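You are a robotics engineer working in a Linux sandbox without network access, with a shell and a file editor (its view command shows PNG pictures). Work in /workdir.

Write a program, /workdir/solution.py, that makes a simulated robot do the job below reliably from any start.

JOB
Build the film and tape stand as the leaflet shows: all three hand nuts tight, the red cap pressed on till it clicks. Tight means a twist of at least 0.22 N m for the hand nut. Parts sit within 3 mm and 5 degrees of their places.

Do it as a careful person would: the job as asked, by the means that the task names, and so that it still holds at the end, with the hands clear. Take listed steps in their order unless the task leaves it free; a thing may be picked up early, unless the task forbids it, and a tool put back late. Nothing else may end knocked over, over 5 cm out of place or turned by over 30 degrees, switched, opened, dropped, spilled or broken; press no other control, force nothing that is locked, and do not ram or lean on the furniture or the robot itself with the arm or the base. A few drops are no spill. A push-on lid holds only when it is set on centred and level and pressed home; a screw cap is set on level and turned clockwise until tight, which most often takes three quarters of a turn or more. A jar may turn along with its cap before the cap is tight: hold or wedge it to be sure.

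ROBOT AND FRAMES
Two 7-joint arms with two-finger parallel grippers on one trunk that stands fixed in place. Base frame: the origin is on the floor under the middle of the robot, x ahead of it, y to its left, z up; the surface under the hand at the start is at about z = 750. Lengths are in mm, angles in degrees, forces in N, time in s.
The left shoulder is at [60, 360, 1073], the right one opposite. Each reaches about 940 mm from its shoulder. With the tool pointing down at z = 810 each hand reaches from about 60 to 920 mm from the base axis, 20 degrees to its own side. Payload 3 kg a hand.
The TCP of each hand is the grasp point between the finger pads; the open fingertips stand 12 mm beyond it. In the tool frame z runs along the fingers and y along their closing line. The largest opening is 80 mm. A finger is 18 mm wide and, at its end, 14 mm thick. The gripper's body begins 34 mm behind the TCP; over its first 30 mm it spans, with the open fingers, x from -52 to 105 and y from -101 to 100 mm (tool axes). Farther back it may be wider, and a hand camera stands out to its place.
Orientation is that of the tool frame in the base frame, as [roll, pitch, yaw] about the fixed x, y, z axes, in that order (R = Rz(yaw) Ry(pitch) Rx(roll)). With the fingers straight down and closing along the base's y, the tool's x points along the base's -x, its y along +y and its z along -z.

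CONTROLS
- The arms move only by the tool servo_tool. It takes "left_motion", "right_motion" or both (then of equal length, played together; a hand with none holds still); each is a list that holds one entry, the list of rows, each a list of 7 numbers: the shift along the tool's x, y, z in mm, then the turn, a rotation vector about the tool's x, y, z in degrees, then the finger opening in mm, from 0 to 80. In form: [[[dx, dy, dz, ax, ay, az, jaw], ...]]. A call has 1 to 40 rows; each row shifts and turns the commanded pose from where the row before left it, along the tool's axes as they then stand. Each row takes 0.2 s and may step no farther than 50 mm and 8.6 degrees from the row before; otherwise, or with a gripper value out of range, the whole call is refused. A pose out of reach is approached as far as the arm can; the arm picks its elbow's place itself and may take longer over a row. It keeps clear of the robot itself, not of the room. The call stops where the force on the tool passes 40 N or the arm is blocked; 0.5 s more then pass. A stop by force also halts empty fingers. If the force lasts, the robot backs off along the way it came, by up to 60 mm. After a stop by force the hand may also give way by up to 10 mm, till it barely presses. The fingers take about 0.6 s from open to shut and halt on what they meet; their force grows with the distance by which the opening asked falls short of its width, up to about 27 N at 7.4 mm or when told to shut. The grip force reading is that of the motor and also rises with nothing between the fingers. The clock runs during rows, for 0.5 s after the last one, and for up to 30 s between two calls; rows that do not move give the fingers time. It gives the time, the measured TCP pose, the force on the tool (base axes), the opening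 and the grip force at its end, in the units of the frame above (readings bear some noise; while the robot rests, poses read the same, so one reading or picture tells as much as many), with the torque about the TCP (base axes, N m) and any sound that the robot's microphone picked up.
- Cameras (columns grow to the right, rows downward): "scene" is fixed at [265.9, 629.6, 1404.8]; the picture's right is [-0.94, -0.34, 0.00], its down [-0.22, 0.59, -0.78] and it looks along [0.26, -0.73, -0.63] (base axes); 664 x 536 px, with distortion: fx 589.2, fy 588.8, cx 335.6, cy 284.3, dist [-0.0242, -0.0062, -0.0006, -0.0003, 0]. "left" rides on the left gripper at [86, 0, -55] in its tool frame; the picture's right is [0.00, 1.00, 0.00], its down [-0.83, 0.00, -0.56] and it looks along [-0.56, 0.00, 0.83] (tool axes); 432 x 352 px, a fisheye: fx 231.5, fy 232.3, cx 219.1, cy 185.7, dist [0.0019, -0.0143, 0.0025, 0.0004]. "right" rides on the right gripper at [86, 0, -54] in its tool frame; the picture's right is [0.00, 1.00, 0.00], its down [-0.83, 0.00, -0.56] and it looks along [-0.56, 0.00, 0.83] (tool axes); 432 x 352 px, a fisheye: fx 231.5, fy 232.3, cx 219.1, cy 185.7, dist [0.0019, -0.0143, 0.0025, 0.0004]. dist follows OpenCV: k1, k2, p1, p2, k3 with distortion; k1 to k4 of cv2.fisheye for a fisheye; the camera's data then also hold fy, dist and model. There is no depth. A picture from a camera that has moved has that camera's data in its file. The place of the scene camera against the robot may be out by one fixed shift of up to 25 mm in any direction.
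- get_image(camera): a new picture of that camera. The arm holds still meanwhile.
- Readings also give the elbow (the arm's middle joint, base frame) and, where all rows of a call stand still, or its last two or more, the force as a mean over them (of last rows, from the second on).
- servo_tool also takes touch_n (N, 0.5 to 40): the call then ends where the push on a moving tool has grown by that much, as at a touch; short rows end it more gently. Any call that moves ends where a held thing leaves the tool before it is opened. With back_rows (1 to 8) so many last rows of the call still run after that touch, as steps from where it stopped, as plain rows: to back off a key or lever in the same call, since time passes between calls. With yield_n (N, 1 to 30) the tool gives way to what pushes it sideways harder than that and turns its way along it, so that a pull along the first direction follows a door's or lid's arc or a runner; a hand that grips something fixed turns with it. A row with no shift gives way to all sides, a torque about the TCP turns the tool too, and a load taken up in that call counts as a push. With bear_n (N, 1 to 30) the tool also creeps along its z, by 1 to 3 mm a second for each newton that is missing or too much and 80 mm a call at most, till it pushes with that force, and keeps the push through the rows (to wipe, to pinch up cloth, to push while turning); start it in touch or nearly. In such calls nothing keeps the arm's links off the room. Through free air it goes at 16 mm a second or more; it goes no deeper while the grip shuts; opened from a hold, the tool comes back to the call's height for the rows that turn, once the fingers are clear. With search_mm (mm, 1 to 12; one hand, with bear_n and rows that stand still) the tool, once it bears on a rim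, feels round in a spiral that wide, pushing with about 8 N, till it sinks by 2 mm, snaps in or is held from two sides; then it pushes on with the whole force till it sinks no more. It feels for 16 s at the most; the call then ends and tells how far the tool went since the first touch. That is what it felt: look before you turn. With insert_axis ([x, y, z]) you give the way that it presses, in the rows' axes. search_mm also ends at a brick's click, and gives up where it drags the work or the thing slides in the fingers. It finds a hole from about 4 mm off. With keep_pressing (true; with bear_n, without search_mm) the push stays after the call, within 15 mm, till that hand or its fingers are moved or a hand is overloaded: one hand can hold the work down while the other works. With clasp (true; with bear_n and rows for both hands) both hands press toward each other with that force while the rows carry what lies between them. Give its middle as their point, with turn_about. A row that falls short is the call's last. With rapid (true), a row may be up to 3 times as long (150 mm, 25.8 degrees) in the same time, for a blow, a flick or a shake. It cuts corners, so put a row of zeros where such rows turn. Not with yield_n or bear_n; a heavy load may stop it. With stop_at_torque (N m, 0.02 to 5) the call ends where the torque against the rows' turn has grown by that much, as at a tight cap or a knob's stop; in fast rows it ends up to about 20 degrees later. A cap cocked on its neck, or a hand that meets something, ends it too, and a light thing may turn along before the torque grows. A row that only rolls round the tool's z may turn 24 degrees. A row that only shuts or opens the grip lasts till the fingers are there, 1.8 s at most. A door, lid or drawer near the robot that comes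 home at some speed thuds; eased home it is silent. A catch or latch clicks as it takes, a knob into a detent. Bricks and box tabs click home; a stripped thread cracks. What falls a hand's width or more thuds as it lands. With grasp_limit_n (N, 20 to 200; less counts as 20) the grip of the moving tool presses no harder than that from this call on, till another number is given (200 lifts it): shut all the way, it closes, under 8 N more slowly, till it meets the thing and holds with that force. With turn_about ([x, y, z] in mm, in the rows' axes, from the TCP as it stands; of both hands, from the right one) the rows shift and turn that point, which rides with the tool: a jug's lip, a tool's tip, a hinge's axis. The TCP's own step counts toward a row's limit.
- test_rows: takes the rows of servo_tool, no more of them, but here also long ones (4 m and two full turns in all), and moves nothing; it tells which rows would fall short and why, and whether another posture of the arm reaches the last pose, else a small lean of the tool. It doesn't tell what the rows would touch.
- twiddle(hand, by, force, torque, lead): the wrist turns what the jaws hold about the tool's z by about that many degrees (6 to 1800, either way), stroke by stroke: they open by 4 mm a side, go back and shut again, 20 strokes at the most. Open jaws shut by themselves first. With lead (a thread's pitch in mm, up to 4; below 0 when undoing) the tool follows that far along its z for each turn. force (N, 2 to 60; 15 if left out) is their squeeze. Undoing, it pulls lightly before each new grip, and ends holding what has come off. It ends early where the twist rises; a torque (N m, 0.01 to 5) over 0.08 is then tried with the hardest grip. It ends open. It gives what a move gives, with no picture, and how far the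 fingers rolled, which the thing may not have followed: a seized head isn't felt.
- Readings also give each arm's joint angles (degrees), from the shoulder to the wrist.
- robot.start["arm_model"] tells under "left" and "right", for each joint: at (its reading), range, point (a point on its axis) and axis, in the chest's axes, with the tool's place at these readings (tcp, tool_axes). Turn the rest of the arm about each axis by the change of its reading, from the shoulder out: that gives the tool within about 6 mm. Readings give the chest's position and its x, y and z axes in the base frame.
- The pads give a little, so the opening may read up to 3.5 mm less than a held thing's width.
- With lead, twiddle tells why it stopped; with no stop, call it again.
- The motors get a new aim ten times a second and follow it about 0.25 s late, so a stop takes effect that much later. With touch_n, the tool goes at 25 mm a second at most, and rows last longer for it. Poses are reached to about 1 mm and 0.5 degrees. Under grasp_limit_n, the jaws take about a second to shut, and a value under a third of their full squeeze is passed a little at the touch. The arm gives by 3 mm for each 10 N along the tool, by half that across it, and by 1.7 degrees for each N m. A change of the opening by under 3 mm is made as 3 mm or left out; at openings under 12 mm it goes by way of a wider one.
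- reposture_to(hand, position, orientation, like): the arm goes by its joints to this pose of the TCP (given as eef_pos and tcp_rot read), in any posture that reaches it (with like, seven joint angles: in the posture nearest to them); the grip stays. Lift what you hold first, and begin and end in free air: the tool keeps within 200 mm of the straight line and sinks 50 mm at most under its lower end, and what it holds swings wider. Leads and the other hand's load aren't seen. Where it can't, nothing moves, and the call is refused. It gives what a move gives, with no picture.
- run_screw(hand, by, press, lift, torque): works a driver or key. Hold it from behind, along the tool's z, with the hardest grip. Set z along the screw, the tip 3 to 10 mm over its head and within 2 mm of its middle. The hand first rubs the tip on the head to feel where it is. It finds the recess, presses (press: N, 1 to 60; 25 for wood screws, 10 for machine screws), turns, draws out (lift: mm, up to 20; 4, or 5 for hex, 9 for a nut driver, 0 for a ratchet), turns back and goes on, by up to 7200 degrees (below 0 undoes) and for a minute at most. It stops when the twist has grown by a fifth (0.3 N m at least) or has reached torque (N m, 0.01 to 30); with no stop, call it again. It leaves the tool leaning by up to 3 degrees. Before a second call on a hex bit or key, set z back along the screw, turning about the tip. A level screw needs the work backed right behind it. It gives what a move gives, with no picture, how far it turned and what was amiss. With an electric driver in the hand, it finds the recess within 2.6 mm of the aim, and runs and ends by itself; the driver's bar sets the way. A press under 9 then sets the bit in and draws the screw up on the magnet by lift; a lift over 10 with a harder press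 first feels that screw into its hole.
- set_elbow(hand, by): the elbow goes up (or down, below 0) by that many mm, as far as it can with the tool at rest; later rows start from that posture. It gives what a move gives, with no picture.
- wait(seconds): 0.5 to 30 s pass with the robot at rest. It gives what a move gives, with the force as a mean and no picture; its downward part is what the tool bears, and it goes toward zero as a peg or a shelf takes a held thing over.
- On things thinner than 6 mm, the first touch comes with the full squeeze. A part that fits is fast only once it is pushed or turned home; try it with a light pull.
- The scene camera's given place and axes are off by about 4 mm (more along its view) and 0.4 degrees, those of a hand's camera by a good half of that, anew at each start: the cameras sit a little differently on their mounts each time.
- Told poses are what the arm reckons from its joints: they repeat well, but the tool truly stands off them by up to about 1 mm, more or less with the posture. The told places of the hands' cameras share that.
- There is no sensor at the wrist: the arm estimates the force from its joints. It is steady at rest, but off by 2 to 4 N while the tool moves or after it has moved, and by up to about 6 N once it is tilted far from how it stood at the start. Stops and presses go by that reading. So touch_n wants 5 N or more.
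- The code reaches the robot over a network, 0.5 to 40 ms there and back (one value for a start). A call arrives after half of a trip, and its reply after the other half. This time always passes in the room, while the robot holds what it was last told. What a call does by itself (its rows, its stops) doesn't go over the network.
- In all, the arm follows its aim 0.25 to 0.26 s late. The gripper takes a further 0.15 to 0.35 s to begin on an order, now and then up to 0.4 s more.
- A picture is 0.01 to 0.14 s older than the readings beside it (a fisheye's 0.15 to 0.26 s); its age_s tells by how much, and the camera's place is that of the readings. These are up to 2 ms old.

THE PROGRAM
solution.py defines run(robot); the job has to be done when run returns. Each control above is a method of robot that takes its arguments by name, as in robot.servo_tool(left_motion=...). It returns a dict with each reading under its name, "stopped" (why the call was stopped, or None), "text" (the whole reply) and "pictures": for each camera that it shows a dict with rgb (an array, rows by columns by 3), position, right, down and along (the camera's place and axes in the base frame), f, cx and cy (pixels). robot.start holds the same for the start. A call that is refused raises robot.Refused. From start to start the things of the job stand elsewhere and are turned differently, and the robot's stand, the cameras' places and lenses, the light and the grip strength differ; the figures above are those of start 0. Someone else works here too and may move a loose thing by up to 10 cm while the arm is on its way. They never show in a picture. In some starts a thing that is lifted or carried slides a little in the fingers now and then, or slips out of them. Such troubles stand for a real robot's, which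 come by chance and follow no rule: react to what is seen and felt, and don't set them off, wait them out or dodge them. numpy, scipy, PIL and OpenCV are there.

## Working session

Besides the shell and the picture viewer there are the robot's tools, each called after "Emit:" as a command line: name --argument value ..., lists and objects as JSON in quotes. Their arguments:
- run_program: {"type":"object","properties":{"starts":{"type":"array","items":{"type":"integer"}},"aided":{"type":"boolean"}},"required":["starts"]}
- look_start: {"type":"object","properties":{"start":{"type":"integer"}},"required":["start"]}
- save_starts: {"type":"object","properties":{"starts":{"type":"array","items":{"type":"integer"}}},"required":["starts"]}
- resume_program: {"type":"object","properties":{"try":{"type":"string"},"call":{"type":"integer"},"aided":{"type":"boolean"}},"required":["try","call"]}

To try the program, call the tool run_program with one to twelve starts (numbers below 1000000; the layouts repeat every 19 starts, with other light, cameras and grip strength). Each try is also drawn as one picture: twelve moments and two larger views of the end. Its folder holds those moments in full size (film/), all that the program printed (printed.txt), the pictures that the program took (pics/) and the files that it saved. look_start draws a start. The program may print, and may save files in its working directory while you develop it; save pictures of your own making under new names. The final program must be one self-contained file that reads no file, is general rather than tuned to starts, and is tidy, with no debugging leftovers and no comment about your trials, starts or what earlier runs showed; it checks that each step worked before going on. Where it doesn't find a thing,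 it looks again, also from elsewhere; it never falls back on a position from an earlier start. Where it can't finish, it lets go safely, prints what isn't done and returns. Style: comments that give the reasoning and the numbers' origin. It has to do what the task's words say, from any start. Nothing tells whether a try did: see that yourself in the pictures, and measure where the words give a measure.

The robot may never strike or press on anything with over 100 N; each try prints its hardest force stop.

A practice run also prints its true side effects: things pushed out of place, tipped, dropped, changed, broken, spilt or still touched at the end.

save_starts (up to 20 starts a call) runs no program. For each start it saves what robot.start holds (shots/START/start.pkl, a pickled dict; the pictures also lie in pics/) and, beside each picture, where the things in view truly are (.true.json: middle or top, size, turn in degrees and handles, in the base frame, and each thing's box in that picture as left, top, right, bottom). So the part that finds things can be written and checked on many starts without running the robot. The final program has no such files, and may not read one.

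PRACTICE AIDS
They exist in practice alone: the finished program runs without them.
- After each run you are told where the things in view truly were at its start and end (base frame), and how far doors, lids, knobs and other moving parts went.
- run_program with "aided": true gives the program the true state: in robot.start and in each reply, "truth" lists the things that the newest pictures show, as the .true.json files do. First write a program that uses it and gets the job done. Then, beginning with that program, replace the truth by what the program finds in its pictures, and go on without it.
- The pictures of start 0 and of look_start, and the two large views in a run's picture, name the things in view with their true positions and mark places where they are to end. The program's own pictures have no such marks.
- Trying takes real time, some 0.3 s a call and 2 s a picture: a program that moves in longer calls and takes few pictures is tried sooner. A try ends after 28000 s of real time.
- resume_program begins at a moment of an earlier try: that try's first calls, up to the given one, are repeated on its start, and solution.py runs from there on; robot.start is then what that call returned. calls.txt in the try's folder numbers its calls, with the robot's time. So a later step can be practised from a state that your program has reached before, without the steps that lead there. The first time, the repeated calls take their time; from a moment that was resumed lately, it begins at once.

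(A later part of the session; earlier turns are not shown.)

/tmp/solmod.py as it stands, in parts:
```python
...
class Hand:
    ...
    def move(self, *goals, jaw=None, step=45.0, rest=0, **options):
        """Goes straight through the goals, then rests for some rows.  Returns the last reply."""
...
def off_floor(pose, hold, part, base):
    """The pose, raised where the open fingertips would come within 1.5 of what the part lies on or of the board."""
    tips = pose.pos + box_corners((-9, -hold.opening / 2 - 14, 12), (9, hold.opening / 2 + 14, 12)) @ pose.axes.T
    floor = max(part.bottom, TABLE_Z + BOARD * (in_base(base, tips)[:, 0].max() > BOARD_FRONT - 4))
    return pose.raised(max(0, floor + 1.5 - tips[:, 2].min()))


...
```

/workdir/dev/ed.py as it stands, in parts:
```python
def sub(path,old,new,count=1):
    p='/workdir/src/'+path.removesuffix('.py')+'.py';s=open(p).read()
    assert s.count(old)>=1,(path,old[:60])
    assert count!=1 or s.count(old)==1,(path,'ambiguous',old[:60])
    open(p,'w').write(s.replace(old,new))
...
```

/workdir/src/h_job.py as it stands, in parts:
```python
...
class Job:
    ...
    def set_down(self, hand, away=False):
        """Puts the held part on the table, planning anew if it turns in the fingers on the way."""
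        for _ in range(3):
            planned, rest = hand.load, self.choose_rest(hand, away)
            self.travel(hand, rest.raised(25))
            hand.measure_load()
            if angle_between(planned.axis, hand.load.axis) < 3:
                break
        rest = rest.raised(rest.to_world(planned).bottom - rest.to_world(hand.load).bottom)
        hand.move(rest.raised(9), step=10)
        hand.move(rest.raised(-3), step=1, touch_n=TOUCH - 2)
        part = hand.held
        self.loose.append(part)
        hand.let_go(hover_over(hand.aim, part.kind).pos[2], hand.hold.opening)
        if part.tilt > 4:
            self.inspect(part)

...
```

```bash
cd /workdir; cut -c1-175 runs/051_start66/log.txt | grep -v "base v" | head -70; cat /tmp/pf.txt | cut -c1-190
```

```text
STEP 12 brass spacer film t=0 c252 cpu=1 resume@252
the brass spacer is no longer where it was
    r t=546 c255 jaw [ 704.4 -199.2  807.6] y16 F[-0.8 -0.8 -2.2] w42.0 g0.1  
    r t=547 c256 jaw [ 704.4 -199.2  807.6] y16 F[-0.8 -0.8 -2.2] w42.0 g0.1  
RISE None
  reposture None
  anyway v[20, 21, 22, 23, 24] [ 703.1 -179.8  763. ] -> brass spacer m=[ 698.5 -179.3  764.5] ax=[-12.2  56. ] r=1.10 t90 e191
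SURVEY 4 of 4 [] 
    [('hand nut', 638, 35, 764), ('hand nut', 695, 8, 763), ('hand nut', 622, -231, 765), ('brass spacer', 699, -179, 764)]
  grip v25 right brass spacer m=[ 699.3 -178.9  763.7] ax=[-12.3  56. ] r=1.10 tcp=[ 699.3 -178.9  769.5] yaw=12 lean=[0.1 0. ] w14 spare=132
    r t=664 c313 touch [ 699.8 -179.1  770.4] y12 F[ 0.8  0.  -1.5] w32.3 g0.2  
    r t=665 c314 jaw [ 700.3 -178.6  770.5] y12 F[ 0.7  0.4 -1.5] w13.7 g43.7  
  load v26 foot=[1.  7.  6.8] ax=[  0.1 -57.3] r=0.57
  rest [ 328.2 -136.8  766.7] y-0 lean[ 0.2 -0. ] tilt 90
  load v27 foot=[1.  7.  6.8] ax=[  0.1 -57.3] r=0.63
    r t=679 c320 touch [ 328.9 -136.7  764.9] y-0 F[-0.6  0.1 -2.7] w13.7 g44.0  
    r t=681 c321 jaw [ 328.9 -136.7  764.9] y-0 F[-0.6  0.1 -2.3] w31.6 g0.1  
  anyway v[28, 29, 30, 31, 32] [ 327.9 -136.6  758.2] -> brass spacer m=[ 326.5 -136.5  758.6] ax=[ 1.6 57.3] r=1.13 t90 e181
SETDOWN brass spacer m=[ 326.5 -136.5  758.6] ax=[ 1.6 57.3] r=1.13
  grip v33 right brass spacer m=[ 326.  -135.7  757.4] ax=[ 1.4 57.3] r=1.13 tcp=[ 326.  -136.2  766.5] yaw=89 lean=[-39.    0.9] w20 spare=333
    r t=716 c336 touch [ 326.5 -136.3  767.6] y89 F[-0.7  0.  -0.5] w41.4 g0.0  
    r t=717 c337 jaw [ 326.5 -136.3  767.6] y89 F[-0.7  0.  -0.5] w17.9 g44.2  
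  load v34 foot=[-1.6  1.2 11.9] ax=[-44.5   0. ] r=1.05
  rest [332.9 -91.5 765.5] y151 lean[10.1 18.4] tilt 30
  load v35 foot=[-1.6  1.2 12. ] ax=[-44.4   0.1] r=1.06
    r t=734 c343 touch [333.6 -91.7 764.7] y151 F[-1.   0.7 -1.4] w17.9 g44.2  
! STOP c 344 stopped in row 1 (right hand): the force on the tool passed its limit at 40 N (the readings are from after the
    r t=735 c344 jaw [334.2 -91.6 765. ] y151 F[-1.6  0.4 -1.9] w30.2 g3.7  after the stop); the commanded pose is now the measured one 
  reposture None
    JOINTS [-6.0, 50.8, 62.9, 126.8, -66.7, 48.8, -127.2] []
  anyway v[36, 37, 38, 39, 40] [324.9 -88.3 760.1] -> brass spacer m=[334.9 -90.3 757.1] ax=[-0.  0.] r=1.27 t0 e247
SETDOWN brass spacer m=[334.9 -90.3 757.1] ax=[-0.  0.] r=1.27
    JOINTS [-5.8, 51.6, 62.3, 125.4, -66.8, 49.2, -130.2] []
  grip v41 left brass spacer m=[334.3 -89.7 756. ] ax=[-0.  0.] r=1.27 tcp=[334.3 -89.7 762.5] yaw=-231 lean=[ 0. -0.] w20 spare=265
    JOINTS [-5.7, 51.6, 62.2, 125.6, -67.0, 49.0, -130.0] []
    JOINTS [-1.8, 55.0, 56.6, 123.5, -71.3, 46.4, -128.0] []
    l t=782 c362 touch [334.8 -89.9 762.7] y-231 F[-2.2 -1.9 -0.1] w42.0 g0.0  
    JOINTS [-1.8, 55.0, 56.6, 123.5, -71.3, 46.4, -128.0] []
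    l t=783 c363 jaw [334.8 -89.9 762.7] y-231 F[-2.3 -1.6  0.2] w19.0 g43.9  
    JOINTS [-6.8, 50.9, 63.6, 125.9, -66.0, 49.7, -130.5] []
  load v42 foot=[-0.5 -0.1 13.4] ax=[-0.2 -0.1] r=1.26
  load v43 foot=[-0.6 -0.4 13.2] ax=[-0.3 -0.1] r=1.23
    l t=794 c369 touch [ 540.3 -218.1  938.3] y-223 F[ 1.1 -0.6 -0.8] w19.0 g43.8 ose now lies on the row's line, as far along as the tool got 
  load v44 foot=[-0.7 -0.4 13.1] ax=[-0.3 -0.1] r=1.19
    l t=798 c371 search [ 538.  -216.9  919.2] y-223 F[ 0.5 -2.9 -0.6] w19.0 g43.6 d from two sides; the commanded pose is now the measured one 
    l t=800 c372 touch [ 538.  -216.8  919.2] y-223 F[ 0.7 -2.2 -1. ] w19.0 g44.1 ose now lies on the row's line, as far along as the tool got 
  load v45 foot=[-0.7 -0.1 13.4] ax=[-0.3 -0.1] r=0.86
    l t=804 c374 search [ 536.6 -216.7  910.5] y-223 F[ 1.  -3.5 -2.3] w19.0 g44.3 d from two sides; the commanded pose is now the measured one 
    l t=805 c375 jaw [ 536.6 -216.7  910.4] y-223 F[ 0.4 -2.3 -1.9] w35.1 g0.1  
RISE 1.2
  reposture None
END t 820.5 calls 381 pics 47 cpu 39 elbow [302. 346.]
film guide t90 [-196. -105.] w21 phi=51 foot=[65.6 -0.  60.4] -> tilt 0 at [380.3 -94.6 839. ] y125 lean[41.6 29.6] guide:r(47,y57,p39,s266) 2s
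film guide t90 [-200. -406.] w21 phi=51 foot=[65.4  0.  60.7] -> tilt 0 at [380.6 -94.9 839. ] y125 lean[41.6 29.6] guide:r(40,y-90,p39,s343) 1s
film guide t90 [-117.  -59.] w21 phi=66 foot=[83.7 -0.  43. ] -> tilt 90 at [378.  -24.  766.1] y-89 lean[24.   0.2] guide:l(83,y-99,p24,s56) 1s
film guide t90 [175. 310.] w21 phi=51 foot=[63.8 -0.  62.7] -> tilt 0 at [384.  -84.9 839. ] y-144 lean[-30.1  41.2] guide:l(48,y-129,p39,s141) 1s
film guide t90 [  78. -395.] w21 phi=58 foot=[75.2  0.  57.1] -> tilt 6 at [326.2 -39.1 845.5] y135 lean[36.7 36.9] guide:r(48,y-70,p32,s158) 1s
film guide t90 [-101.  342.] w21 phi=58 foot=[70.9 -0.  54.4] -> tilt 0 at [332.3 -96.8 839. ] y-232 lean[45.9 35.5] guide:l(47,y-67,p32,s299) 1s
film guide t90 [ 163. -245.] w21 phi=64 foot=[-71.8   7.   44.3] -> tilt 6 at [433.4   6.8 835.6] y67 lean[-53.5  22.5] guide:r(103,y52,p26,s129) 1s
film guide t90 [ 164. -433.] w21 phi=78 foot=[-80.7  -0.   24.5] -> tilt 90 at [ 416.8 -414.   768.1] y90 lean[12. -0.] guide:r(113,y-15,p12,s170) 1s
film guide t90 [-77. 276.] w21 phi=51 foot=[59.9  0.  59.5] -> tilt 0 at [334.2 -35.1 834. ] y-145 lean[-29.1  41.9] guide:l(47,y24,p39,s241) 1s
film guide t90 [-154.  179.] w21 phi=51 foot=[61.5  0.  57.5] -> tilt 0 at [ 332.3 -137.1  834. ] y-151 lean[-24.8  44.6] guide:l(42,y-109,p39,s241) 1s
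film guide t90 [-116. -162.] w21 phi=46 foot=[63.8  7.  69.2] -> tilt 0 at [377.4 -81.1 844. ] y-144 lean[-27.1  37.1] guide:l(77,y-162,p44,s88) 2s
film guide t90 [-214.  390.] w21 phi=51 foot=[69.3 -0.  63.8] -> tilt 0 at [381.9 -86.5 844. ] y-144 lean[-30.1  41.2] guide:l(36,y-59,p39,s336) 1s
film guide t90 [-58. 406.] w21 phi=51 foot=[59.9  0.  59.5] -> tilt 0 at [383.7 -34.5 834. ] y-141 lean[-32.4  39.4] guide:l(46,y54,p39,s214) 1s
film guide t90 [ -16. -250.] w21 phi=51 foot=[67.6 -0.  65.8] -> tilt 0 at [382.7 -46.6 844. ] y130 lean[38.9 33. ] guide:r(51,y-39,p39,s150) 1s
film guide t90 [ 131. -275.] w21 phi=66 foot=[82.5  7.  45.7] -> tilt 90 at [ 385.2 -116.1  769.1] y89 lean[-24.    0.3] guide:r(116,y51,p24,s58) 1s
film guide t90 [ 50. 397.] w21 phi=51 foot=[63.8 -0.  62.7] -> tilt 0 at [432.9  16.3 839. ] y-133 lean[-37.5  34.5] guide:l(45,y-93,p39,s172) 1s
film guide t90 [ 136. -312.] w21 phi=58 foot=[66.7  0.  51.8] -> tilt 6 at [326.9 -39.8 835.6] y135 lean[36.7 36.9] guide:r(49,y-13,p32,s47) 1s
film guide t90 [ -9. 413.] w21 phi=51 foot=[59.9  0.  59.5] -> tilt 0 at [384.  -84.9 834. ] y-144 lean[-30.1  41.2] guide:l(44,y24,p39,s126) 1s
film guide t90 [-220.  -72.] w21 phi=51 foot=[61.5 -0.  57.5] -> tilt 0 at [431.4 -35.9 834. ] y-136 lean[-35.1  37. ] guide:l(45,y-43,p39,s34) 1s
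film guide t90 [191. 381.] w21 phi=70 foot=[-76.2  -0.   36.2] -> tilt 90 at [518.6 373.2 768.9] y-98 lean[-19.8   2.7] guide:l(82,y28,p20,s123) 1s
black film roll t90 [-137.  291.] w55 phi=58 foot=[75.3 -0.  54.1] -> tilt 0 at [314.9  23.6 842.5] y-143 lean[-35.2  46.1] roll:l(40,y-33,p32,s324) 1s
black film roll t90 [ 145. -324.] w55 phi=46 foot=[62.4  0.  68.6] -> tilt 0 at [314.5 -44.1 842.5] y137 lean[31.4 33.6] roll:r(40,y-80,p44,s122) 1s
black film roll t90 [ 160. -199.] w55 phi=90 foot=[-87.5  -0.    6. ] -> tilt 90 at [ 351.3 -127.5  783.9] y91 lean[ 0. -0.] roll:r(169,y71,p0,s181) 1s
black film roll t90 [-195. -448.] w55 phi=46 foot=[62.4  0.  68.6] -> tilt 0 at [314.5 -44.1 842.5] y137 lean[31.4 33.6] roll:r(34,y-20,p44,s290) 1s
black film roll t90 [188. 351.] w55 phi=58 foot=[75.3 -0.  54.1] -> tilt 0 at [365.  -86.6 842.5] y-145 lean[-33.   47.7] roll:l(42,y-97,p32,s68) 1s
black film roll t90 [-72. 264.] w55 phi=46 foot=[62.4  0.  68.6] -> tilt 0 at [314.6  63.9 842.5] y-139 lean[-30.1  34.8] roll:l(36,y54,p44,s266) 1s
black film roll t90 [  87. -445.] w55 phi=64 foot=[-80.5  -0.   45.9] -> tilt 6 at [ 312.3 -143.   845.5] y126 lean[-46.7 -34.4] roll:r(63,y104,p26,s113) 1s
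black film roll t90 [-154. -258.] w55 phi=46 foot=[62.4  0.  68.6] -> tilt 0 at [314.5 -44.1 842.5] y137 lean[31.4 33.6] roll:r(38,y-17,p44,s287) 1s
black film roll t90 [-124.   91.] w55 phi=46 foot=[62.4 -0.  68.6] -> tilt 0 at [315.1 -36.7 842.5] y-147 lean[-25.1  38.6] roll:l(41,y-131,p44,s286) 2s
black film roll t90 [ 79. 257.] w55 phi=64 foot=[-80.5   0.   45.9] -> tilt 6 at [ 311.4 -136.5  845.5] y-110 lean[ 54.4 -20.2] roll:l(69,y-111,p26,s193) 1s
black film roll t90 [-119.  334.] w55 phi=46 foot=[62.4  0.  68.6] -> tilt 0 at [315.1 -36.7 842.5] y-147 lean[-25.1  38.6] roll:l(33,y-88,p44,s349) 1s
black film roll t90 [-211.   51.] w55 phi=46 foot=[62.4  0.  68.6] -> tilt 0 at [414.3  14.3 842.5] y-134 lean[-33.1  31.9] roll:l(39,y-93,p44,s188) 1s
black film roll t90 [-199. -435.] w55 phi=46 foot=[62.4 -0.  68.6] -> tilt 0 at [364.1 -44.5 842.5] y132 lean[34.3 30.7] roll:r(35,y-1,p44,s260) 1s
black film roll t90 [-110. -276.] w55 phi=58 foot=[75.3 -0.  54.1] -> tilt 0 at [314.5 -44.1 842.5] y137 lean[39.6 42.4] roll:r(44,y27,p32,s284) 2s
black film roll t90 [-220. -396.] w55 phi=46 foot=[62.4 -0.  68.6] -> tilt 0 at [314.5 -44.1 842.5] y137 lean[31.4 33.6] roll:r(36,y-13,p44,s331) 1s
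black film roll t90 [ 185. -359.] w55 phi=70 foot=[-84.9   0.   37.3] -> tilt 12 at [399.2 -53.3 847.5] y86 lean[-57.9   3.8] roll:r(85,y37,p20,s172) 1s
black film roll t90 [-194. -200.] w55 phi=46 foot=[62.4  0.  68.6] -> tilt 0 at [363.7 -94.8 842.5] y127 lean[36.7 27.7] roll:r(39,y-7,p44,s267) 1s
black film roll t90 [-193.   37.] w55 phi=46 foot=[62.4 -0.  68.6] -> tilt 0 at [414.3  14.3 842.5] y-134 lean[-33.1  31.9] roll:l(39,y-111,p44,s211) 1s
black film roll t90 [-151.  377.] w55 phi=46 foot=[62.4  0.  68.6] -> tilt 0 at [315.1 -36.7 842.5] y-147 lean[-25.1  38.6] roll:l(33,y-42,p44,s301) 1s
black film roll t90 [-56. 406.] w55 phi=46 foot=[62.4  0.  68.6] -> tilt 0 at [ 315.4 -137.2  842.5] y-152 lean[-21.3  40.8] roll:l(38,y-49,p44,s198) 1s
brass spacer t90 [ 132. -433.] w20 phi=64 foot=[-1.8 -0.  11.2] -> tilt 30 at [376.9 -85.3 765.2] y104 lean[-32.9  -8.4] spacer:r(87,y114,p26,s68) 8s
brass spacer t90 [189. 166.] w20 phi=70 foot=[ 1.7 -0.   8.9] -> tilt 36 at [432.3   5.2 762.3] y-49 lean[25.5 22.5] spacer:l(106,y4,p20,s73) 7s
brass spacer t90 [-110.  353.] w20 phi=46 foot=[ 1.7 -0.  14.8] -> tilt 24 at [331.5 -87.9 768.4] y-148 lean[-11.6  18.7] spacer:l(96,y-108,p44,s387) 7s
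brass spacer t90 [-189.   22.] w20 phi=64 foot=[-7.6 -0.  10.7] -> tilt 24 at [327.2 -90.6 767.1] y-148 lean[ 21.1 -34. ] spacer:l(97,y-204,p26,s200) 8s
brass spacer t90 [106. 192.] w20 phi=64 foot=[-1.8 -0.  11.2] -> tilt 30 at [ 323.9 -142.4  765.2] y-151 lean[ 16.6 -29.7] spacer:l(96,y-202,p26,s54) 8s
brass spacer t90 [ 80. 260.] w20 phi=64 foot=[-1.8 -0.  11.2] -> tilt 30 at [424.8   6.4 765.2] y-133 lean[ 25. -23.] spacer:l(88,y-149,p26,s71) 7s
brass spacer t90 [-190. -120.] w20 phi=46 foot=[ 3.8  0.  12.7] -> tilt 24 at [329.2 -40.5 767.2] y156 lean[ 8.9 20.1] spacer:r(105,y71,p44,s303) 7s
brass spacer t90 [ 30. 274.] w20 phi=64 foot=[-2.7  0.  11.7] -> tilt 30 at [425.  -43.  766.1] y-136 lean[ 23.5 -24.6] spacer:l(90,y-177,p26,s97) 7s
brass spacer t90 [170.  -0.] w14 phi=90 foot=[-3.1 -7.   8.4] -> tilt 90 at [381.2  -7.  768.3] y-180 lean[ 0. -0.] spacer:l(174,y-194,p20,s61) 2s
brass spacer t90 [-159.  255.] w20 phi=46 foot=[ 3.8  0.  12.7] -> tilt 24 at [329.3  60.5 767.2] y-158 lean[-8.2 20.4] spacer:l(99,y-100,p44,s432) 7s
brass spacer t90 [ 168. -332.] w20 phi=64 foot=[-2.7  0.  11.7] -> tilt 30 at [327.3  64.3 766.1] y100 lean[-33.4  -6.2] spacer:r(88,y95,p26,s154) 7s
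brass spacer t90 [-110. -141.] w20 phi=70 foot=[-5.  -0.   8.2] -> tilt 36 at [328.3 -90.4 765.4] y-64 lean[30.6 14.8] spacer:l(97,y24,p20,s110) 9s
pin cap t90 [ 125. -438.] w17 phi=64 foot=[-2.6  0.  12.9] -> tilt 30 at [379.4 -35.  766.5] y88 lean[-34.    1.1] cap:r(93,y90,p26,s123) 7s
pin cap t90 [200. 161.] w17 phi=90 foot=[ 8.  -0.   7.7] -> tilt 72 at [469.2 295.2 768.2] y90 lean[18.   0.1] cap:l(264,y-19,p0,s10) 6s
pin cap t90 [-136. -114.] w15 phi=90 foot=[1.1 7.5 6. ] -> tilt 90 at [ 380.4 -137.5  764.8] y1 lean[ 0. -0.] cap:l(170,y13,p10,s128) 1s
pin cap t90 [-189. -308.] w17 phi=70 foot=[-5.1 -0.   9.4] -> tilt 36 at [378.6 -89.2 765.8] y125 lean[-27.8 -19.6] cap:r(92,y155,p20,s394) 7s
pin cap t90 [-113.  293.] w17 phi=51 foot=[ 1.4  0.  11. ] -> tilt 30 at [331.4 -38.5 765.2] y-145 lean[-12.   17.2] cap:l(101,y-88,p39,s353) 8s
pin cap t90 [-195. -395.] w15 phi=90 foot=[-0.   7.5  4.7] -> tilt 90 at [379.1 -97.5 763.5] y-1 lean[ 0. -0.] cap:r(160,y-25,p0,s443) 0s
pin cap t90 [-213.  388.] w17 phi=70 foot=[-5.1  0.   9.4] -> tilt 36 at [428.5   9.3 765.8] y-132 lean[ 25.1 -23. ] cap:l(91,y-188,p20,s368) 7s
pin cap t90 [-104.   76.] w17 phi=102 foot=[-4.2 -0.   5.5] -> tilt 66 at [379.2  70.2 765. ] y-89 lean[36.   0.5] cap:l(219,y-196,p12,s274) 7s
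hand nut t90 [-96. 211.] w17 phi=90 foot=[ 0.   8.5 -0. ] -> tilt 90 at [ 371.4 -138.5  766.7] y0 lean[ 0. -0.] nut:l(161,y-3,p0,s312) 1s
hand nut t90 [  42. -375.] w17 phi=90 foot=[-0.   8.5 -0. ] -> tilt 90 at [ 321.5 -128.5  766.7] y2 lean[ 0. -0.] nut:r(164,y-69,p0,s285) 1s
hand nut t90 [-86.  14.] FAIL no hand gets at the hand nut  7s
hand nut t90 [  39. -286.] w33 phi=64 foot=[-9.8  0.  11.4] -> tilt 24 at [371.4 -90.1 768.7] y126 lean[-32.4 -23.5] nut:r(85,y181,p26,s143) 6s
hand nut t90 [  39. -231.] w17 phi=90 foot=[ 0.2 -8.5  1.2] -> tilt 90 at [321.2  -8.5 767.9] y181 lean[ 0. -0.] nut:r(170,y72,p10,s297) 1s
hand nut t90 [219. 358.] w33 phi=78 foot=[-8.3 -0.   3.2] -> tilt 42 at [ 321.2 -135.2  763.8] y-88 lean[36.  1.] nut:l(123,y18,p12,s132) 5s
hand nut t90 [85. 19.] w17 phi=90 foot=[-1.3 -8.5  2.3] -> tilt 90 at [370.  -81.5 769. ] y-0 lean[ 0. -0.] nut:r(191,y8,p30,s25) 2s
hand nut t90 [ 104. -380.] w33 phi=64 foot=[-9.8  0.  11.4] -> tilt 24 at [321.4  59.9 768.7] y143 lean[-24. -32.] nut:r(84,y167,p26,s130) 7s
```

```bash
cd /workdir && cat > /tmp/e2.py <<'E'
from ed import *
sub('h_job','''        part = hand.held
        self.loose.append(part)
''','''        part = hand.held
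        self.loose.append(part)
        hand.move(off_floor(hand.aim, hand.hold, part, self.base))      # fingertips on the table would jam as they open
''')
E
dev/py /tmp/e2.py; python3 dev/build.py; cat src/c_view.py src/d_base.py
```

```text
2092 lines
# ---------------------------------------------------------------------------------------------
# Pictures
# ---------------------------------------------------------------------------------------------

def box_corners(low, high):
    return np.array(list(itertools.product(*zip(low, high))), float)


def finger_boxes(jaw):
    """Both fingers as (low, high) boxes in tool axes: tip, knuckle and root of each."""
    boxes = []
    for inner, outer, back, front in ((0, 14, -5, 12), (0, 21, -16, -5), (0, 27, -34, -16)):
        for side in (1, -1):
            ys = sorted((side * (jaw / 2 + inner), side * (jaw / 2 + outer)))
            boxes.append(((-9, ys[0], back), (9, ys[1], front)))
    return boxes


def ramp(value, zero, one):
    return np.clip((value - zero) / (one - zero), 0, 1)


def colourless(a, b):
    return ramp(b, -0.08, -0.2) * ramp(a, -0.34, -0.25) * ramp(a, 0.05, -0.04)


# a = log(red / green) and b = log(green / blue), both less the wood's, and the log brightness.
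# Each ramp spans the gap that was measured between that colour and its neighbours.
COLOURS = {
    'wood': lambda a, b, light: ramp(np.hypot(a + 0.02, b), 0.16, 0.09),
    'blue': lambda a, b, light: ramp(a + b, -0.62, -0.8) * ramp(b, -0.38, -0.48),
    'grey': lambda a, b, light: colourless(a, b) * ramp(light, -1.1, -0.7),
    'white': lambda a, b, light: colourless(a, b) * ramp(light, -0.5, -0.05),
    'black': lambda a, b, light: ramp(light + np.clip(b, -0.3, 0), -0.35, -0.75) * ramp(abs(a), 0.32, 0.22)
    * ramp(b, 0.3, 0.15),
    'red': lambda a, b, light: ramp(a, 0.15, 0.45) * ramp(b - 0.27 * a, 0.04, -0.04) * ramp(b, -0.42, -0.32),
    'orange': lambda a, b, light: ramp(a - 0.3 * b, 0.12, 0.28) * ramp(b - 0.27 * a, -0.08, 0.02),
    'yellow': lambda a, b, light: ramp(b, 0.15, 0.45) * ramp(a - 0.3 * b, 0.15, 0.05),
    'green': lambda a, b, light: ramp(a, -0.15, -0.38) * ramp(b, -0.22, -0.12),
    'tan': lambda a, b, light: ramp(b, 0.02, 0.1) * ramp(abs(a), 0.25, 0.15) * ramp(b, 0.45, 0.35),
}


class View:
    """A hand camera's picture, with the tool's pose at that moment."""

    def __init__(self, picture, tcp, axes, jaw, mount, wood):
        self.picture, self.tcp, self.axes = picture, np.array(tcp), np.array(axes)
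        self.told_axes = np.array([picture[k] for k in ('right', 'down', 'along')], float)
        self.focal = np.array([picture['f'], picture['fy']], float)
        self.centre = np.array([picture['cx'], picture['cy']], float)
        self.set_mount(mount)
        self.rgb = cv2.GaussianBlur(picture['rgb'].astype(np.float32), (0, 0), 0.6)
        self.free = self._free_pixels(jaw)
        # Log ratios of the channels keep a colour the same in light and in shadow.
        red, green, blue = cv2.split(np.log(cv2.GaussianBlur(self.rgb, (0, 0), 0.6) + 6))
        light = (red + green + blue) / 3
        self.tint = np.dstack([red - green, green - blue, light - np.median(light[self.free > 0])])
        self.set_wood(wood)

    def set_wood(self, wood):
        """Sets the wood's tint, against which all colours are judged."""
        self.wood, self._maps = wood, {}

    def set_mount(self, mount):
        """Corrects the told camera pose by a shift and a turn in the camera's own axes."""
        self.eye = np.asarray(self.picture['position'], float) + mount[:3] @ self.told_axes
        self.frame = turn(mount[3:]) @ self.told_axes

    def squeezed(self, scale):
        """The same picture, for a model that the jaws have squeezed to this share of its width."""
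        view = copy.copy(self)
        view.frame = self.frame @ self.axes @ np.diag([1, scale, 1]) @ self.axes.T
        return view

    def _bend(self, angle):
        k, a2 = self.picture['dist'], angle * angle
        return 1 + a2 * (k[0] + a2 * (k[1] + a2 * (k[2] + a2 * k[3])))

    def project(self, points):
        c = (np.asarray(points, float) - self.eye) @ self.frame.T
        off_axis = np.maximum(np.hypot(c[..., 0], c[..., 1]), 1e-9)
        angle = np.minimum(np.arctan2(off_axis, c[..., 2]), 1.6)    # the lens model ends there
        return c[..., :2] * (angle * self._bend(angle) / off_axis)[..., None] * self.focal + self.centre

    def rays(self, pixels):
        flat = (np.asarray(pixels, float) - self.centre) / self.focal
        bent = angle = np.maximum(np.linalg.norm(flat, axis=-1), 1e-9)
        for _ in range(5):
            angle = bent / self._bend(angle)
        sideways = flat * (np.sin(angle) / bent)[..., None]
        return np.concatenate([sideways, np.cos(angle)[..., None]], -1) @ np.linalg.inv(self.frame).T

    def on_level(self, pixels, z):
        """Where the pixels' rays meet the level z (very far off for rays that do not sink)."""
        rays = self.rays(pixels)
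        return self.eye + rays * ((z - self.eye[2]) / np.minimum(rays[..., 2], -1e-3))[..., None]

    def _free_pixels(self, jaw):
        """1 where the picture shows the room, 0 on the hand and outside the lens's circle."""
        free = np.zeros(self.rgb.shape[:2], np.uint8)
        cv2.circle(free, tuple(self.centre.round().astype(int)), int(self.focal[0]), 1, -1)
        hand = np.zeros_like(free)
        palm = [((-22, y, -60), (22, y + 17, -34)) for y in range(-102, 102, 17)]
        for low, high in finger_boxes(jaw) + palm:
            corners = self.project(self.tcp + box_corners(low, high) @ self.axes.T)
            cv2.fillConvexPoly(hand, cv2.convexHull(corners.round().astype(np.int32)), 1)
        free[cv2.dilate(hand, np.ones((7, 7), np.uint8)) > 0] = 0
        free[[0, 1, -2, -1], :] = free[:, [0, 1, -2, -1]] = 0
        return free

    @staticmethod
    def read(image, pixels):
        """Bilinear samples of an image at an array of pixels; 0 outside."""
        pixels = np.asarray(pixels, np.float32)
        flat = np.clip(pixels.reshape(-1, 2), -9, 9999)
        grid = np.resize(flat, (len(flat) // 1024 + 1, 1024, 2)) if len(flat) else np.zeros((1, 1, 2), np.float32)
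        values = cv2.remap(image, grid, None, cv2.INTER_LINEAR).reshape(-1, *image.shape[2:])
        return values[:len(flat)].reshape(pixels.shape[:-1] + image.shape[2:])

    def shows(self, pixels):
        return self.read(self.free, pixels) > 0

    def colour(self, name):
        """How far each pixel is of this colour, from 0 to 1."""
        if name not in self._maps:
            self._maps[name] = COLOURS[name](*cv2.split(self.tint - np.float32(self.wood))).astype(np.float32)
        return self._maps[name]

    def edge_strength(self, pixels, normals):
        """A blurred measure, from 0 to 1, of the edges that run across these normals."""
        if 'edges' not in self._maps:
            level = 8 * (self.rgb.mean(-1, keepdims=True) + 40)
            du, dv = (cv2.Sobel(self.rgb, -1, *order) / level for order in ((1, 0), (0, 1)))
            products = np.dstack([(du * du).sum(-1), (du * dv).sum(-1), (dv * dv).sum(-1)])
            self._maps['edges'] = cv2.GaussianBlur(products, (0, 0), 0.8)
        uu, uv, vv = np.moveaxis(self.read(self._maps['edges'], pixels), -1, 0)
        u, v = normals[:, 0], normals[:, 1]
        across = uu * u * u + 2 * uv * u * v + vv * v * v
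        strength = np.sqrt(np.maximum(2 * across - uu - vv, 0))
        return strength / (strength + 0.06)

    def contrast(self, pixels, normals, offsets):
        """Relative change of colour across each pixel's normal, at these offsets along it."""
        along = normals[:, ::-1] * [1, -1]
        lines = pixels[:, None] + offsets[None, :, None] * normals[:, None]

        def band(shift):        # three taps along the edge calm the grain
            return sum(self.read(self.rgb, lines + (shift * normals + t * along)[:, None]) for t in (-1, 0, 1)) / 3
        before, after = band(-0.6), band(0.6)
        level = self.read(self.rgb, pixels).mean(-1)[:, None] + 40
        return np.linalg.norm(after - before, axis=-1) / level

    def find_edges(self, pixels, normals, reach):
        """The offset of the best edge within reach of each pixel, and a weight from 0 to 1."""
        offsets = np.arange(-reach - 0.5, reach + 0.51, 0.5)
        strength = self.contrast(pixels, normals, offsets)
        mid = strength[:, 1:-1]
        peak = (mid >= strength[:, :-2]) & (mid > strength[:, 2:])
        merit = peak * np.sqrt(mid) * np.exp(-0.5 * (offsets[1:-1] / (0.8 * reach)) ** 2)
        rows, best = np.arange(len(pixels)), merit.argmax(1) + 1
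        a, b, c = (strength[rows, best + k] for k in (-1, 0, 1))
        offset = offsets[best] + 0.25 * (a - c) / np.minimum(a - 2 * b + c, -1e-6)
        found = merit.max(1) > 0
        # Wood grain and noise give a contrast of up to about 0.04.
        return np.where(found, offset, 0), found * np.clip((b - 0.03) / 0.08, 0, 1)


def edge_normals(pixels, ahead):
    along = unit(ahead - pixels)
    return along[:, ::-1] * [1, -1]


def fit_outline(views, outline, to_pixels, start, spread, reaches):
    """Moves a model until its outline lies on the pictures' edges.

    outline(view, p) gives visible points and tangents in the model's own axes, and
    to_pixels(view, p, points) their pixels.  The parameters p are held to start by a prior of
    this spread; each round looks for edges within the next reach.  Returns p and, for each view,
    the share of the outline that has an edge within a pixel, and the number of its points.
    """
    start, spread = np.array(start, float), np.array(spread, float)
    p, support = start.copy(), []
    for reach in reaches:
        slopes, gaps, weights, support = [], [], [], []
        for view in views:
            points, tangents = outline(view, p)
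            pixels = to_pixels(view, p, points)
            shown = view.shows(pixels)
            points, tangents, pixels = points[shown], tangents[shown], pixels[shown]
            if len(points) < 8:
                support.append((0.0, 0))
                continue
            normals = edge_normals(pixels, to_pixels(view, p, points + 0.2 * tangents))
            gap, weight = view.find_edges(pixels, normals, reach)
            slopes.append(np.stack([((to_pixels(view, p + step, points) - pixels) * normals).sum(1) / 0.05
                                    for step in 0.05 * np.eye(len(p))], 1))
            gaps.append(gap)
            weights.append(weight * min(1, 60 / len(points)))   # errors along an edge go together
            support.append((np.mean(weight * (np.abs(gap) < 1.0)), len(points)))
        if not slopes:
            break
        slope, gap, weight = np.vstack(slopes), np.concatenate(gaps), np.concatenate(weights)
        step = np.zeros(len(p))
        for scale in (1.0, 0.5, 0.3, 0.3):      # reweighting drops shadows and other things' edges
            w = weight / (1 + ((gap - slope @ step) / max(scale * reach, 0.5)) ** 2) ** 2
            step = np.linalg.solve(slope.T @ (slope * w[:, None]) + np.diag(spread ** -2.0),
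                                   slope.T @ (w * gap) + (start - p) / spread ** 2)
        p = p + step
    return p, support


def ray_hits(tiers, eye, targets, shrink=0.0, stop_short=False):
    """Which rays from eye through targets (the part's own axes) meet the stacked cylinders."""
    d = targets - eye
    d[:, 2] += 1e-9
    a, b = (d[:, :2] ** 2).sum(1) + 1e-12, d[:, :2] @ eye[:2]
    hit = np.zeros(len(targets), bool)
    for radius, low, high in tiers:
        root = b * b - a * (eye[:2] @ eye[:2] - (radius - shrink) ** 2)
        half = np.sqrt(np.maximum(root, 0))
        ends = np.sort([(low + shrink - eye[2]) / d[:, 2], (high - shrink - eye[2]) / d[:, 2]], 0)
        enter = np.maximum(np.maximum((-b - half) / a, ends[0]), 0)
        leave = np.minimum((-b + half) / a, ends[1])
        hit |= (root > 0) & (enter < (np.minimum(leave, 1) if stop_short else leave))
    return hit


def round_outline(tiers, rings, eye, spacing):
    """Visible points and tangents of the rims and flanks of stacked cylinders, seen from eye."""
    points, tangents = [], []
    # A thin tier on top of another stands for a chamfer, which has no lower rim of its own.
    circles = [(r, high) for r, _, high in tiers] + [(r, low) for r, low, high in tiers if low == 0 or high - low > 3]
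    circles += rings
    for radius, z in circles:
        a = np.linspace(0, 2 * np.pi, int(np.clip(2 * np.pi * radius / spacing, 8, 90)), endpoint=False)
        points.append(np.c_[radius * np.cos(a), radius * np.sin(a), np.full(len(a), z)])
        tangents.append(np.c_[-np.sin(a), np.cos(a), 0 * a])
    for radius, low, high in tiers:
        if np.hypot(*eye[:2]) > radius:
            n = int(np.clip((high - low) / spacing, 0, 30))
            zs = low + (np.arange(n) + 0.5) * (high - low) / max(n, 1)
            for side in (1, -1):
                a = np.arctan2(eye[1], eye[0]) + side * np.arccos(radius / np.hypot(*eye[:2]))
                points.append(np.c_[np.full(n, radius * np.cos(a)), np.full(n, radius * np.sin(a)), zs])
                tangents.append(np.tile(UP, (n, 1)))
    points, tangents = np.vstack(points), np.vstack(tangents)
    seen = ~ray_hits(tiers, eye, points, shrink=0.15, stop_short=True)
    return points[seen], tangents[seen]


# ---------------------------------------------------------------------------------------------
# The base, and the hand cameras' calibration on it
# ---------------------------------------------------------------------------------------------

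PLATE_Z = TABLE_Z + BOARD + PLATE[2]
# The job's text: a hand camera sits about 2 mm (more along its view) and 0.25 degrees off.
MOUNT_SPREAD = (2.0, 2.0, 3.0, 0.3, 0.3, 0.3)


def on_base(base, points):
    """Points given in the plate's axes, in the robot's frame; base is (x, y, z, yaw)."""
    return base[:3] + np.asarray(points, float) @ turn([0, 0, base[3]]).T


def in_base(base, points):
    return (points - base[:3]) @ turn([0, 0, base[3]])


def over_plate(base, points, margin=0.0):
    return np.all(np.abs(in_base(base, points)[..., :2]) < PLATE[:2] + margin, axis=-1)


def rough_base(views):
    """The pose of the plate's rectangle that best covers the blue seen from above, or None."""
    cell = 3.0
    size = tuple(int(round(2 * half / cell)) | 1 for half in PLATE[1::-1])
    xs, ys = np.meshgrid(np.arange(150, 950, cell), np.arange(-600, 600, cell), indexing='ij')
    blue, wood = np.zeros(xs.shape, np.float32), np.zeros(xs.shape, np.float32)
    for view in views:
        pixels = view.project(np.dstack([xs, ys, np.full(xs.shape, PLATE_Z)]))
        blue = np.maximum(blue, view.read(view.colour('blue'), pixels) * view.shows(pixels))
        wood = np.maximum(wood, view.read(view.colour('wood'), pixels) * view.shows(pixels))
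    plan = blue - 0.5 * wood * (1 - blue)
    best, pose = 0.3, None          # a full stand hides up to about half of the plate
    for yaw in np.arange(-44, 45, 2.0):
        warp = cv2.getRotationMatrix2D((xs.shape[1] / 2, xs.shape[0] / 2), -yaw, 1)
        cover = cv2.blur(cv2.warpAffine(plan, warp, xs.shape[::-1]), size)
        _, value, _, at = cv2.minMaxLoc(cover)
        if value > best:
            column, row = cv2.invertAffineTransform(warp) @ [*at, 1]
            best, pose = value, np.array([xs[0, 0] + cell * row, ys[0, 0] + cell * column, PLATE_Z, yaw])
    return pose


def post_point(base, post, height):
    return on_base(base, [*POSTS[post][:2], height])


def stand_outline(eye, base, steps):
    """Visible edges of the plate (bevelled by about 1 mm), the posts and these steps' parts, in its axes."""
    eye = in_base(base, eye)
    points, tangents = [], []
    for across, side in itertools.product((0, 1), (1, -1)):
        along = np.eye(3)[1 - across]
        line = np.arange(3 - PLATE[1 - across], PLATE[1 - across] - 3, 5.0)[:, None] * along
        line[:, across] = side * PLATE[across]
        for z in (-1.0, 2 - PLATE[2]) if side * eye[across] > PLATE[across] else (-1.0,):
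            points.append(line + z * UP)
            tangents.append(np.tile(along, (len(line), 1)))
    bodies = [(((radius, 0, height),), (), np.array([x, y, 0.0])) for x, y, radius, height in POSTS.values()]
    bodies += [(kind.tiers, kind.rings, np.array([*POSTS[post][:2], height])) for kind, post, height in steps]
    for tiers, rings, foot in bodies:
        rim, tangent = round_outline(tiers, rings, eye - foot, 5.0)
        points.append(rim + foot)
        tangents.append(tangent)
    points, tangents = np.vstack(points), np.vstack(tangents)
    seen = ~np.any([ray_hits(tiers, eye - foot, points - foot, 0.2, True) for tiers, _, foot in bodies], axis=0)
    return points[seen], tangents[seen]


def calibrate(views, base):
    """Fits the base's pose and the camera's mount together to one hand's views of the bare base.

    The views differ in yaw and pitch, which tells the camera's shift from the base's.
    """
    def outline(view, p):
        view.set_mount(p[4:])
        return stand_outline(view.eye, p, ())

    def to_pixels(view, p, points):
        view.set_mount(p[4:])
        return view.project(on_base(p, points))

    p, support = fit_outline(views, outline, to_pixels, [*base, *np.zeros(6)],
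                             (15, 15, 0.7, 5, *MOUNT_SPREAD), (9, 6, 4, 3, 2, 2, 1.5, 1.5))
    for view in views:
        view.set_mount(p[4:])
    return p[:4], p[4:], np.mean([share for share, _ in support])


def hidden(parts, eye, points):
    """Which points lie behind one of these parts, seen from eye."""
    behind = np.zeros(len(points), bool)
    for part in parts:
        frame = part.frame
        behind |= ray_hits(part.kind.tiers, (eye - part.foot) @ frame, (points - part.foot) @ frame,
                           shrink=-2.0, stop_short=True)
    return behind


def track_base(view, base, steps, screens):
    """The pose, up to 15 mm off base, of the stand as built so far, or None; screens are parts that hide some of it."""
    def outline(view, p):
        points, tangents = stand_outline(view.eye, p, steps)
        seen = ~hidden(screens, view.eye, on_base(p, points))
        return points[seen], tangents[seen]

    def to_pixels(view, p, points):
        return view.project(on_base(p, points))

    points, tangents = outline(view, base)
    normals = edge_normals(to_pixels(view, base, points), to_pixels(view, base, points + 0.2 * tangents))
    shifts = np.array([(x, y, 0) for x, y in itertools.product(np.arange(-15, 15.1, 1.5), repeat=2)])
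    pixels = view.project(on_base(base, points) + shifts[:, None])
    merit = ((view.edge_strength(pixels, normals) - 0.2) * view.shows(pixels)).sum(1)
    start = [*(base[:2] + shifts[merit.argmax(), :2]), PLATE_Z, base[3]]
    base, ((share, count),) = fit_outline([view], outline, to_pixels, start, (2, 2, 0.7, 0.7), (4, 2.5, 1.5, 1.5))
    return base if share > 0.5 and count > 60 else None     # a true fit has edges along 0.65 to 0.9 of it


def wood_tint(views, base):
    """The board's colour just behind the plate: the reference against a camera's colour cast."""
    strip = on_base(base, [(x, y, -PLATE[2]) for x in range(75, 111, 7) for y in range(-170, 171, 5)])
    seen = [view.read(view.tint, view.project(strip))[view.shows(view.project(strip))] for view in views]
    return np.median(np.vstack(seen), 0) * [1, 1, 0]
```

```bash
cd /workdir && sed -n 80,224p src/e_parts.py; cat src/e_stray.py
```

```text
def judge(views, part):
    """Sets the part's rating (that of its best view) and evidence (summed), and returns it."""
    scores = np.array([match(view, part) for view in views]).reshape(-1, 3)
    part.rating = max(scores[:, 0] * ramp(scores[:, 2], -0.5, 0.5), default=0.0)
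    part.evidence = np.maximum(scores[:, 1], -5).sum()      # in one view it may be hidden
    return part


def slide(view, part, reach):
    """The part moved level, by up to about reach mm, to where it matches the picture best."""
    while True:
        pixel = view.project(part.middle)
        span = reach * view.focal[0] / np.linalg.norm(part.middle - view.eye)
        step = max(1.0, span / 8)
        line = np.arange(-np.ceil(span / step), np.ceil(span / step) + 1) * step
        shifts = np.array(list(itertools.product(line, line)))
        best = shifts[np.argmax(match(view, part, shifts)[1])]
        part = Part(part.kind, view.on_level(pixel + best, part.middle[2]), part.axis)
        if step < 1.5:
            return part
        reach /= 3


def standing(kind, place):
    """A part upright at this place, its foot midway between the table and the board."""
    return Part(kind, np.array([place[0], place[1], TABLE_Z + BOARD / 2 + kind.height / 2]))


def guesses(view, kind):
    """Rough places for parts of this kind, from patches of their colour."""
    # The clear roll has nearly the wood's colour; it is found by its dark inside.
    colour = view.colour('black' if kind.colour == 'tan' else kind.colour)
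    patches = cv2.morphologyEx(((colour > 0.5) & (view.free > 0)).astype(np.uint8), cv2.MORPH_OPEN,
                               np.ones((2, 2), np.uint8))
    count, _, stats, centres = cv2.connectedComponentsWithStats(patches)
    for area, centre in zip(stats[1:count, cv2.CC_STAT_AREA], centres[1:count]):
        part = standing(kind, view.on_level(centre, TABLE_Z + BOARD / 2 + kind.height / 2))
        if kind.radius + kind.height / 2 < np.linalg.norm(part.middle - view.eye) < 520:
            rim = view.project(part.middle + part_outline(view, kind, part.middle, np.eye(3))[0])
            expected = cv2.contourArea(cv2.convexHull(rim.astype(np.float32)))
            if (0.05 if kind.height > 40 else 0.2) * expected < area < 3.5 * expected:
                yield part


def nearest_views(views, part):
    return sorted((v for v in views if match(v, part)[2][0] > 0.3), key=lambda v: np.linalg.norm(v.eye - part.middle))[:4]


def settle(views, part):
    """The best pose near this one for a part that stands on the table, the board or the board's edge."""
    views, starts = nearest_views(views, part), [part]
    if part.kind is FILM:       # its ends lie too far apart for one fit to find a lean of 10 degrees
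        top = part.middle + part.axis * part.kind.height / 2
        for axis in (turn(10 * heading(a)) @ UP for a in range(0, 360, 60)):
            starts.append(Part(part.kind, top - axis * part.kind.height / 2 - 2 * UP, axis))
    fits = [fit_part(views, p, (6, 6, 3, *[1.5 if part.kind.small else 10] * 2), (5, 3, 2, 1.5, 1.5)) for p in starts]
    return max((judge(views, p) for p in fits), key=lambda p: p.evidence)


def overlap(a, b):
    return np.linalg.norm((a.middle - b.middle)[:2]) < 0.6 * (a.kind.radius + b.kind.radius)


def find_parts(views, wanted, allowed):
    """Up to wanted[kind] standing parts of each kind, at places that allowed(part, view) admits.

    All kinds compete for each place, so that a disc is not taken for a hub or a roll's shadow for a nut.
    """
    rough = []
    for view, kind in itertools.product(views, wanted):
        for guess in guesses(view, kind):
            if allowed(guess, view):
                part = slide(view, guess, 0.6 * kind.radius + 0.2 * kind.height + 4)
                part = judge([view], fit_part([view], part, (5, 5, 2, 3, 3), (3, 2)))
                if part.rating > 0.65 and allowed(part, view):
                    rough.append(part)
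    distinct = []
    for part in sorted(rough, key=lambda p: -p.rating):
        if not any(p.kind is part.kind and np.linalg.norm(p.middle - part.middle) < 9 for p in distinct):
            distinct.append(part)
    found = []
    for part in sorted((settle(views, p) for p in distinct), key=lambda p: -p.evidence):
        room = sum(p.kind is part.kind for p in found) < wanted[part.kind]
        if room and part.rating > 0.75 and part.evidence > 0 and not any(overlap(part, p) for p in found):
            found.append(part)
    return found


# ---------------------------------------------------------------------------------------------
# The leaflet, as an obstacle
# ---------------------------------------------------------------------------------------------

def sheet_axes(sheet):
    """The middle of the leaflet's lower edge, and unit vectors along that edge, up its slope and back.

    sheet is (x, y, yaw, lean).
    """
    frame = turn([0, 0, sheet[2]]) @ turn([0, sheet[3], 0])
    return np.array([sheet[0], sheet[1], TABLE_Z + 1]), frame[:, 1], frame[:, 2], frame[:, 0]


def sheet_points(sheet):
    """Points about 14 mm apart all over the leaflet."""
    origin, across, up, _ = sheet_axes(sheet)
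    grid = np.array(list(itertools.product(np.linspace(-0.5, 0.5, 31), np.linspace(0, 1, 23)))) * SHEET
    return origin + grid[:, :1] * across + grid[:, 1:] * up


def find_leaflet(views, base):
    """The pose of the white sheet behind the base, or None."""
    half = SHEET[0] / 2
    edge = [(across, 0, 1, 0) for across in np.arange(5 - half, half, 10)]
    edge += [(side * half, up, 0, side) for side in (1, -1) for up in np.arange(10, SHEET[1], 7)]
    edge = np.array(edge)           # across, up, and the tangent's two parts
    inward = np.c_[-edge[:, 3], edge[:, 2]]

    def to_pixels(view, sheet, points):
        origin, across, up, _ = sheet_axes(sheet)
        return view.project(origin + points[:, :1] * across + points[:, 1:2] * up)

    def whiteness(sheet):
        total = 0.0
        for view in views:
            inside, outside = (to_pixels(view, sheet, edge[:, :2] + k * inward) for k in (5, -5))
            white = view.colour('white')
            total += ((view.read(white, inside) - view.read(white, outside)) * view.shows(inside) * view.shows(outside)).sum()
        return total

    # Search back from the base, then sideways, then the lean, twice over.
    sheet = np.array([*on_base(base, [230, 0, 0])[:2], base[3], 30.0])
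    for axis, steps in 2 * ((0, np.arange(-100, 151, 4)), (1, np.arange(-200, 201, 4)), (3, np.arange(-12, 13, 3))):
        sheet = max((sheet + step * np.eye(4)[axis] for step in steps), key=whiteness)
    sheet, _ = fit_outline(views, lambda view, p: (edge[:, :2], edge[:, 2:]), to_pixels, sheet, (8, 8, 5, 5), (5, 3, 2))
    return sheet if whiteness(sheet) > 25 else None


def behind_leaflet(sheet, eye, point):
    """Whether the sheet lies on the line of sight to this point: its drawings look like parts."""
    origin, across, up, back = sheet_axes(sheet)
    spot = eye + (point - eye) * ((origin - eye) @ back) / ((point - eye) @ back + 1e-9) - origin
    return (point - origin) @ back > -5 and abs(spot @ across) < SHEET[0] / 2 and spot @ up > -5


# ---------------------------------------------------------------------------------------------
# Finding a part that has fallen: it may lie anywhere and any way up
# ---------------------------------------------------------------------------------------------

def stain(view, kind, known, sheet):
    """Per pixel: above 0 on the kind's colour, below 0 off it, and 0 on the hand and on known things."""
    unknown = view.free.copy()
    shapes = [surface(part)[:, :3] for part in known] + ([] if sheet is None else [sheet_points(sheet)])
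    for points in shapes:
        pixels = view.project(points[(points - view.eye) @ view.frame[2] > 0])
        if len(pixels):
            hull = cv2.convexHull(pixels.round().astype(np.int32))
            cv2.fillConvexPoly(unknown, hull, 0)
            cv2.polylines(unknown, [hull], True, 0, 4)
    return (view.colour(kind.colour) - 0.4) * unknown


def stray_spots(views, kind, known, base, sheet):
    """The five spots over the table at which the views agree best on an unexplained patch of the colour."""
    cell = 5.0
    xs = np.arange(230, base[0] + BACK_WALL - 100, cell)        # no hand works nearer to its trunk or to a wall
    ys = base[1] + np.arange(RIGHT_WALL + 100, -RIGHT_WALL - 100, cell)
    grid = np.stack(np.meshgrid(xs, ys, TABLE_Z + np.array([6, 14, 24, 36, 50, 70, 95]), indexing='ij'), -1)
    votes, voters = np.zeros((2, *grid.shape[:3]), np.float32)
    for view in views:
        near = np.linalg.norm(grid - view.eye, axis=-1) < 520
        vote = view.read(stain(view, kind, known, sheet), view.project(grid[near]))
        votes[near] += vote
        voters[near] += vote != 0
    # Less the mean of its surroundings, a wide patch such as the floor or a cloth counts for nothing.
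    share, size = np.maximum(votes / (voters + 1), 0), min(kind.radius, kind.height) / cell
    merit = cv2.GaussianBlur(share, (0, 0), max(0.5 * size, 0.8)) - cv2.GaussianBlur(share, (0, 0), 2 * size + 4)
    merit[(grid[..., 2] > PLATE_Z + kind.size) & ~over_plate(base, grid, kind.radius)] = 0     # nothing would bear it
    spots = []
    while len(spots) < 5 and merit.max() > 0.08:
        spots.append(grid.reshape(-1, 3)[merit.argmax()])
        merit[np.linalg.norm(grid[..., :2] - spots[-1][:2], axis=-1) < kind.radius + kind.height / 2 + 15] = 0
    return spots


def closed_end(views, cap):
    """The cap's axis toward its closed top: the bore reads 0.5 or more darker than its rim, the top under 0.15."""
    ring, vote = np.array([heading(a) for a in range(0, 360, 30)]) @ cap.frame.T, 0.0
    for view, end in itertools.product(views, (1, -1)):
        face = cap.middle + end * cap.axis * CAP.height / 2
        if unit(view.eye - face) @ cap.axis * end > 0.3:
            middle, rim = (np.median(view.read(view.tint, view.project(face + r * ring))[:, 2]) for r in (1.5, 6))
            vote += end * np.clip(middle - rim + 0.3, -0.3, 0.3)
    return cap.axis if vote >= 0 else -cap.axis


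def any_way_up(views, kind, spot, known, sheet):
    """The part near this spot that fits the views best, tried in every attitude, about 22 degrees apart.

    Each trial climbs to where its silhouette covers the most of the colour; its edges then decide.
    """
    size, sights = kind.size, []
    for view in views:
        line = np.linspace(-1, 1, 36) * (1.7 * size + 10) * view.focal[0] / np.linalg.norm(spot - view.eye)
        pixels = view.project(spot) + np.array(list(itertools.product(line, line)))
        sights.append((view.eye, view.rays(pixels), view.read(stain(view, kind, known, sheet), pixels)))

    def cover(part):
        frame, foot = part.frame, part.foot
        return sum(gain[ray_hits(kind.tiers, (eye - foot) @ frame, (eye - foot + rays) @ frame)].sum()
                   for eye, rays, gain in sights)

    def climb(part):
        best = cover(part)
        for step in size * np.array([0.3, 0.3, 0.15, 0.15, 0.07, 0.04]):
            for move in np.vstack([np.eye(5), -np.eye(5)]) * step:
                axis = turn(part.frame @ [move[3], move[4], 0] * 30 / size) @ part.axis
                trial = Part(kind, part.middle + move[:3], axis)
                value = cover(trial)
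                if value > best and trial.bottom > TABLE_Z - 2:
                    part, best = trial, value
        return part

    fits = []
    for tilt in np.arange(0, 91 if kind.reversible else 181, 22.5):
        for bearing in np.linspace(0, 360, max(1, round(16 * np.sin(np.radians(tilt)))), endpoint=False):
            start = Part(kind, spot, turn(tilt * heading(bearing)) @ UP)
            start.middle = spot + UP * max(0, TABLE_Z - start.bottom)
            fits.append(judge(views, fit_part(views, climb(start), (4, 4, 4, 12, 12), (5, 3, 2, 1.5))))
    # Parts mostly come to rest on an end or on their side, and never inside the table.
    best = max(fits, key=lambda p: p.evidence * (1 - 0.008 * min(abs((p.tilt + 45) % 90 - 45), 30))
               * ramp(p.bottom, TABLE_Z - 8, TABLE_Z - 2))
    best.axis = -best.axis if kind.reversible and best.tilt > 90 else best.axis
    if kind.small and not 20 < best.tilt < 160:
        level = Part(kind, best.middle, UP * np.sign(best.axis[2]))
        best = judge(views, fit_part(views, level, (3, 3, 3, 0.01, 0.01)))
    best.axis = closed_end(views, best) if kind is CAP else best.axis
    return best
```

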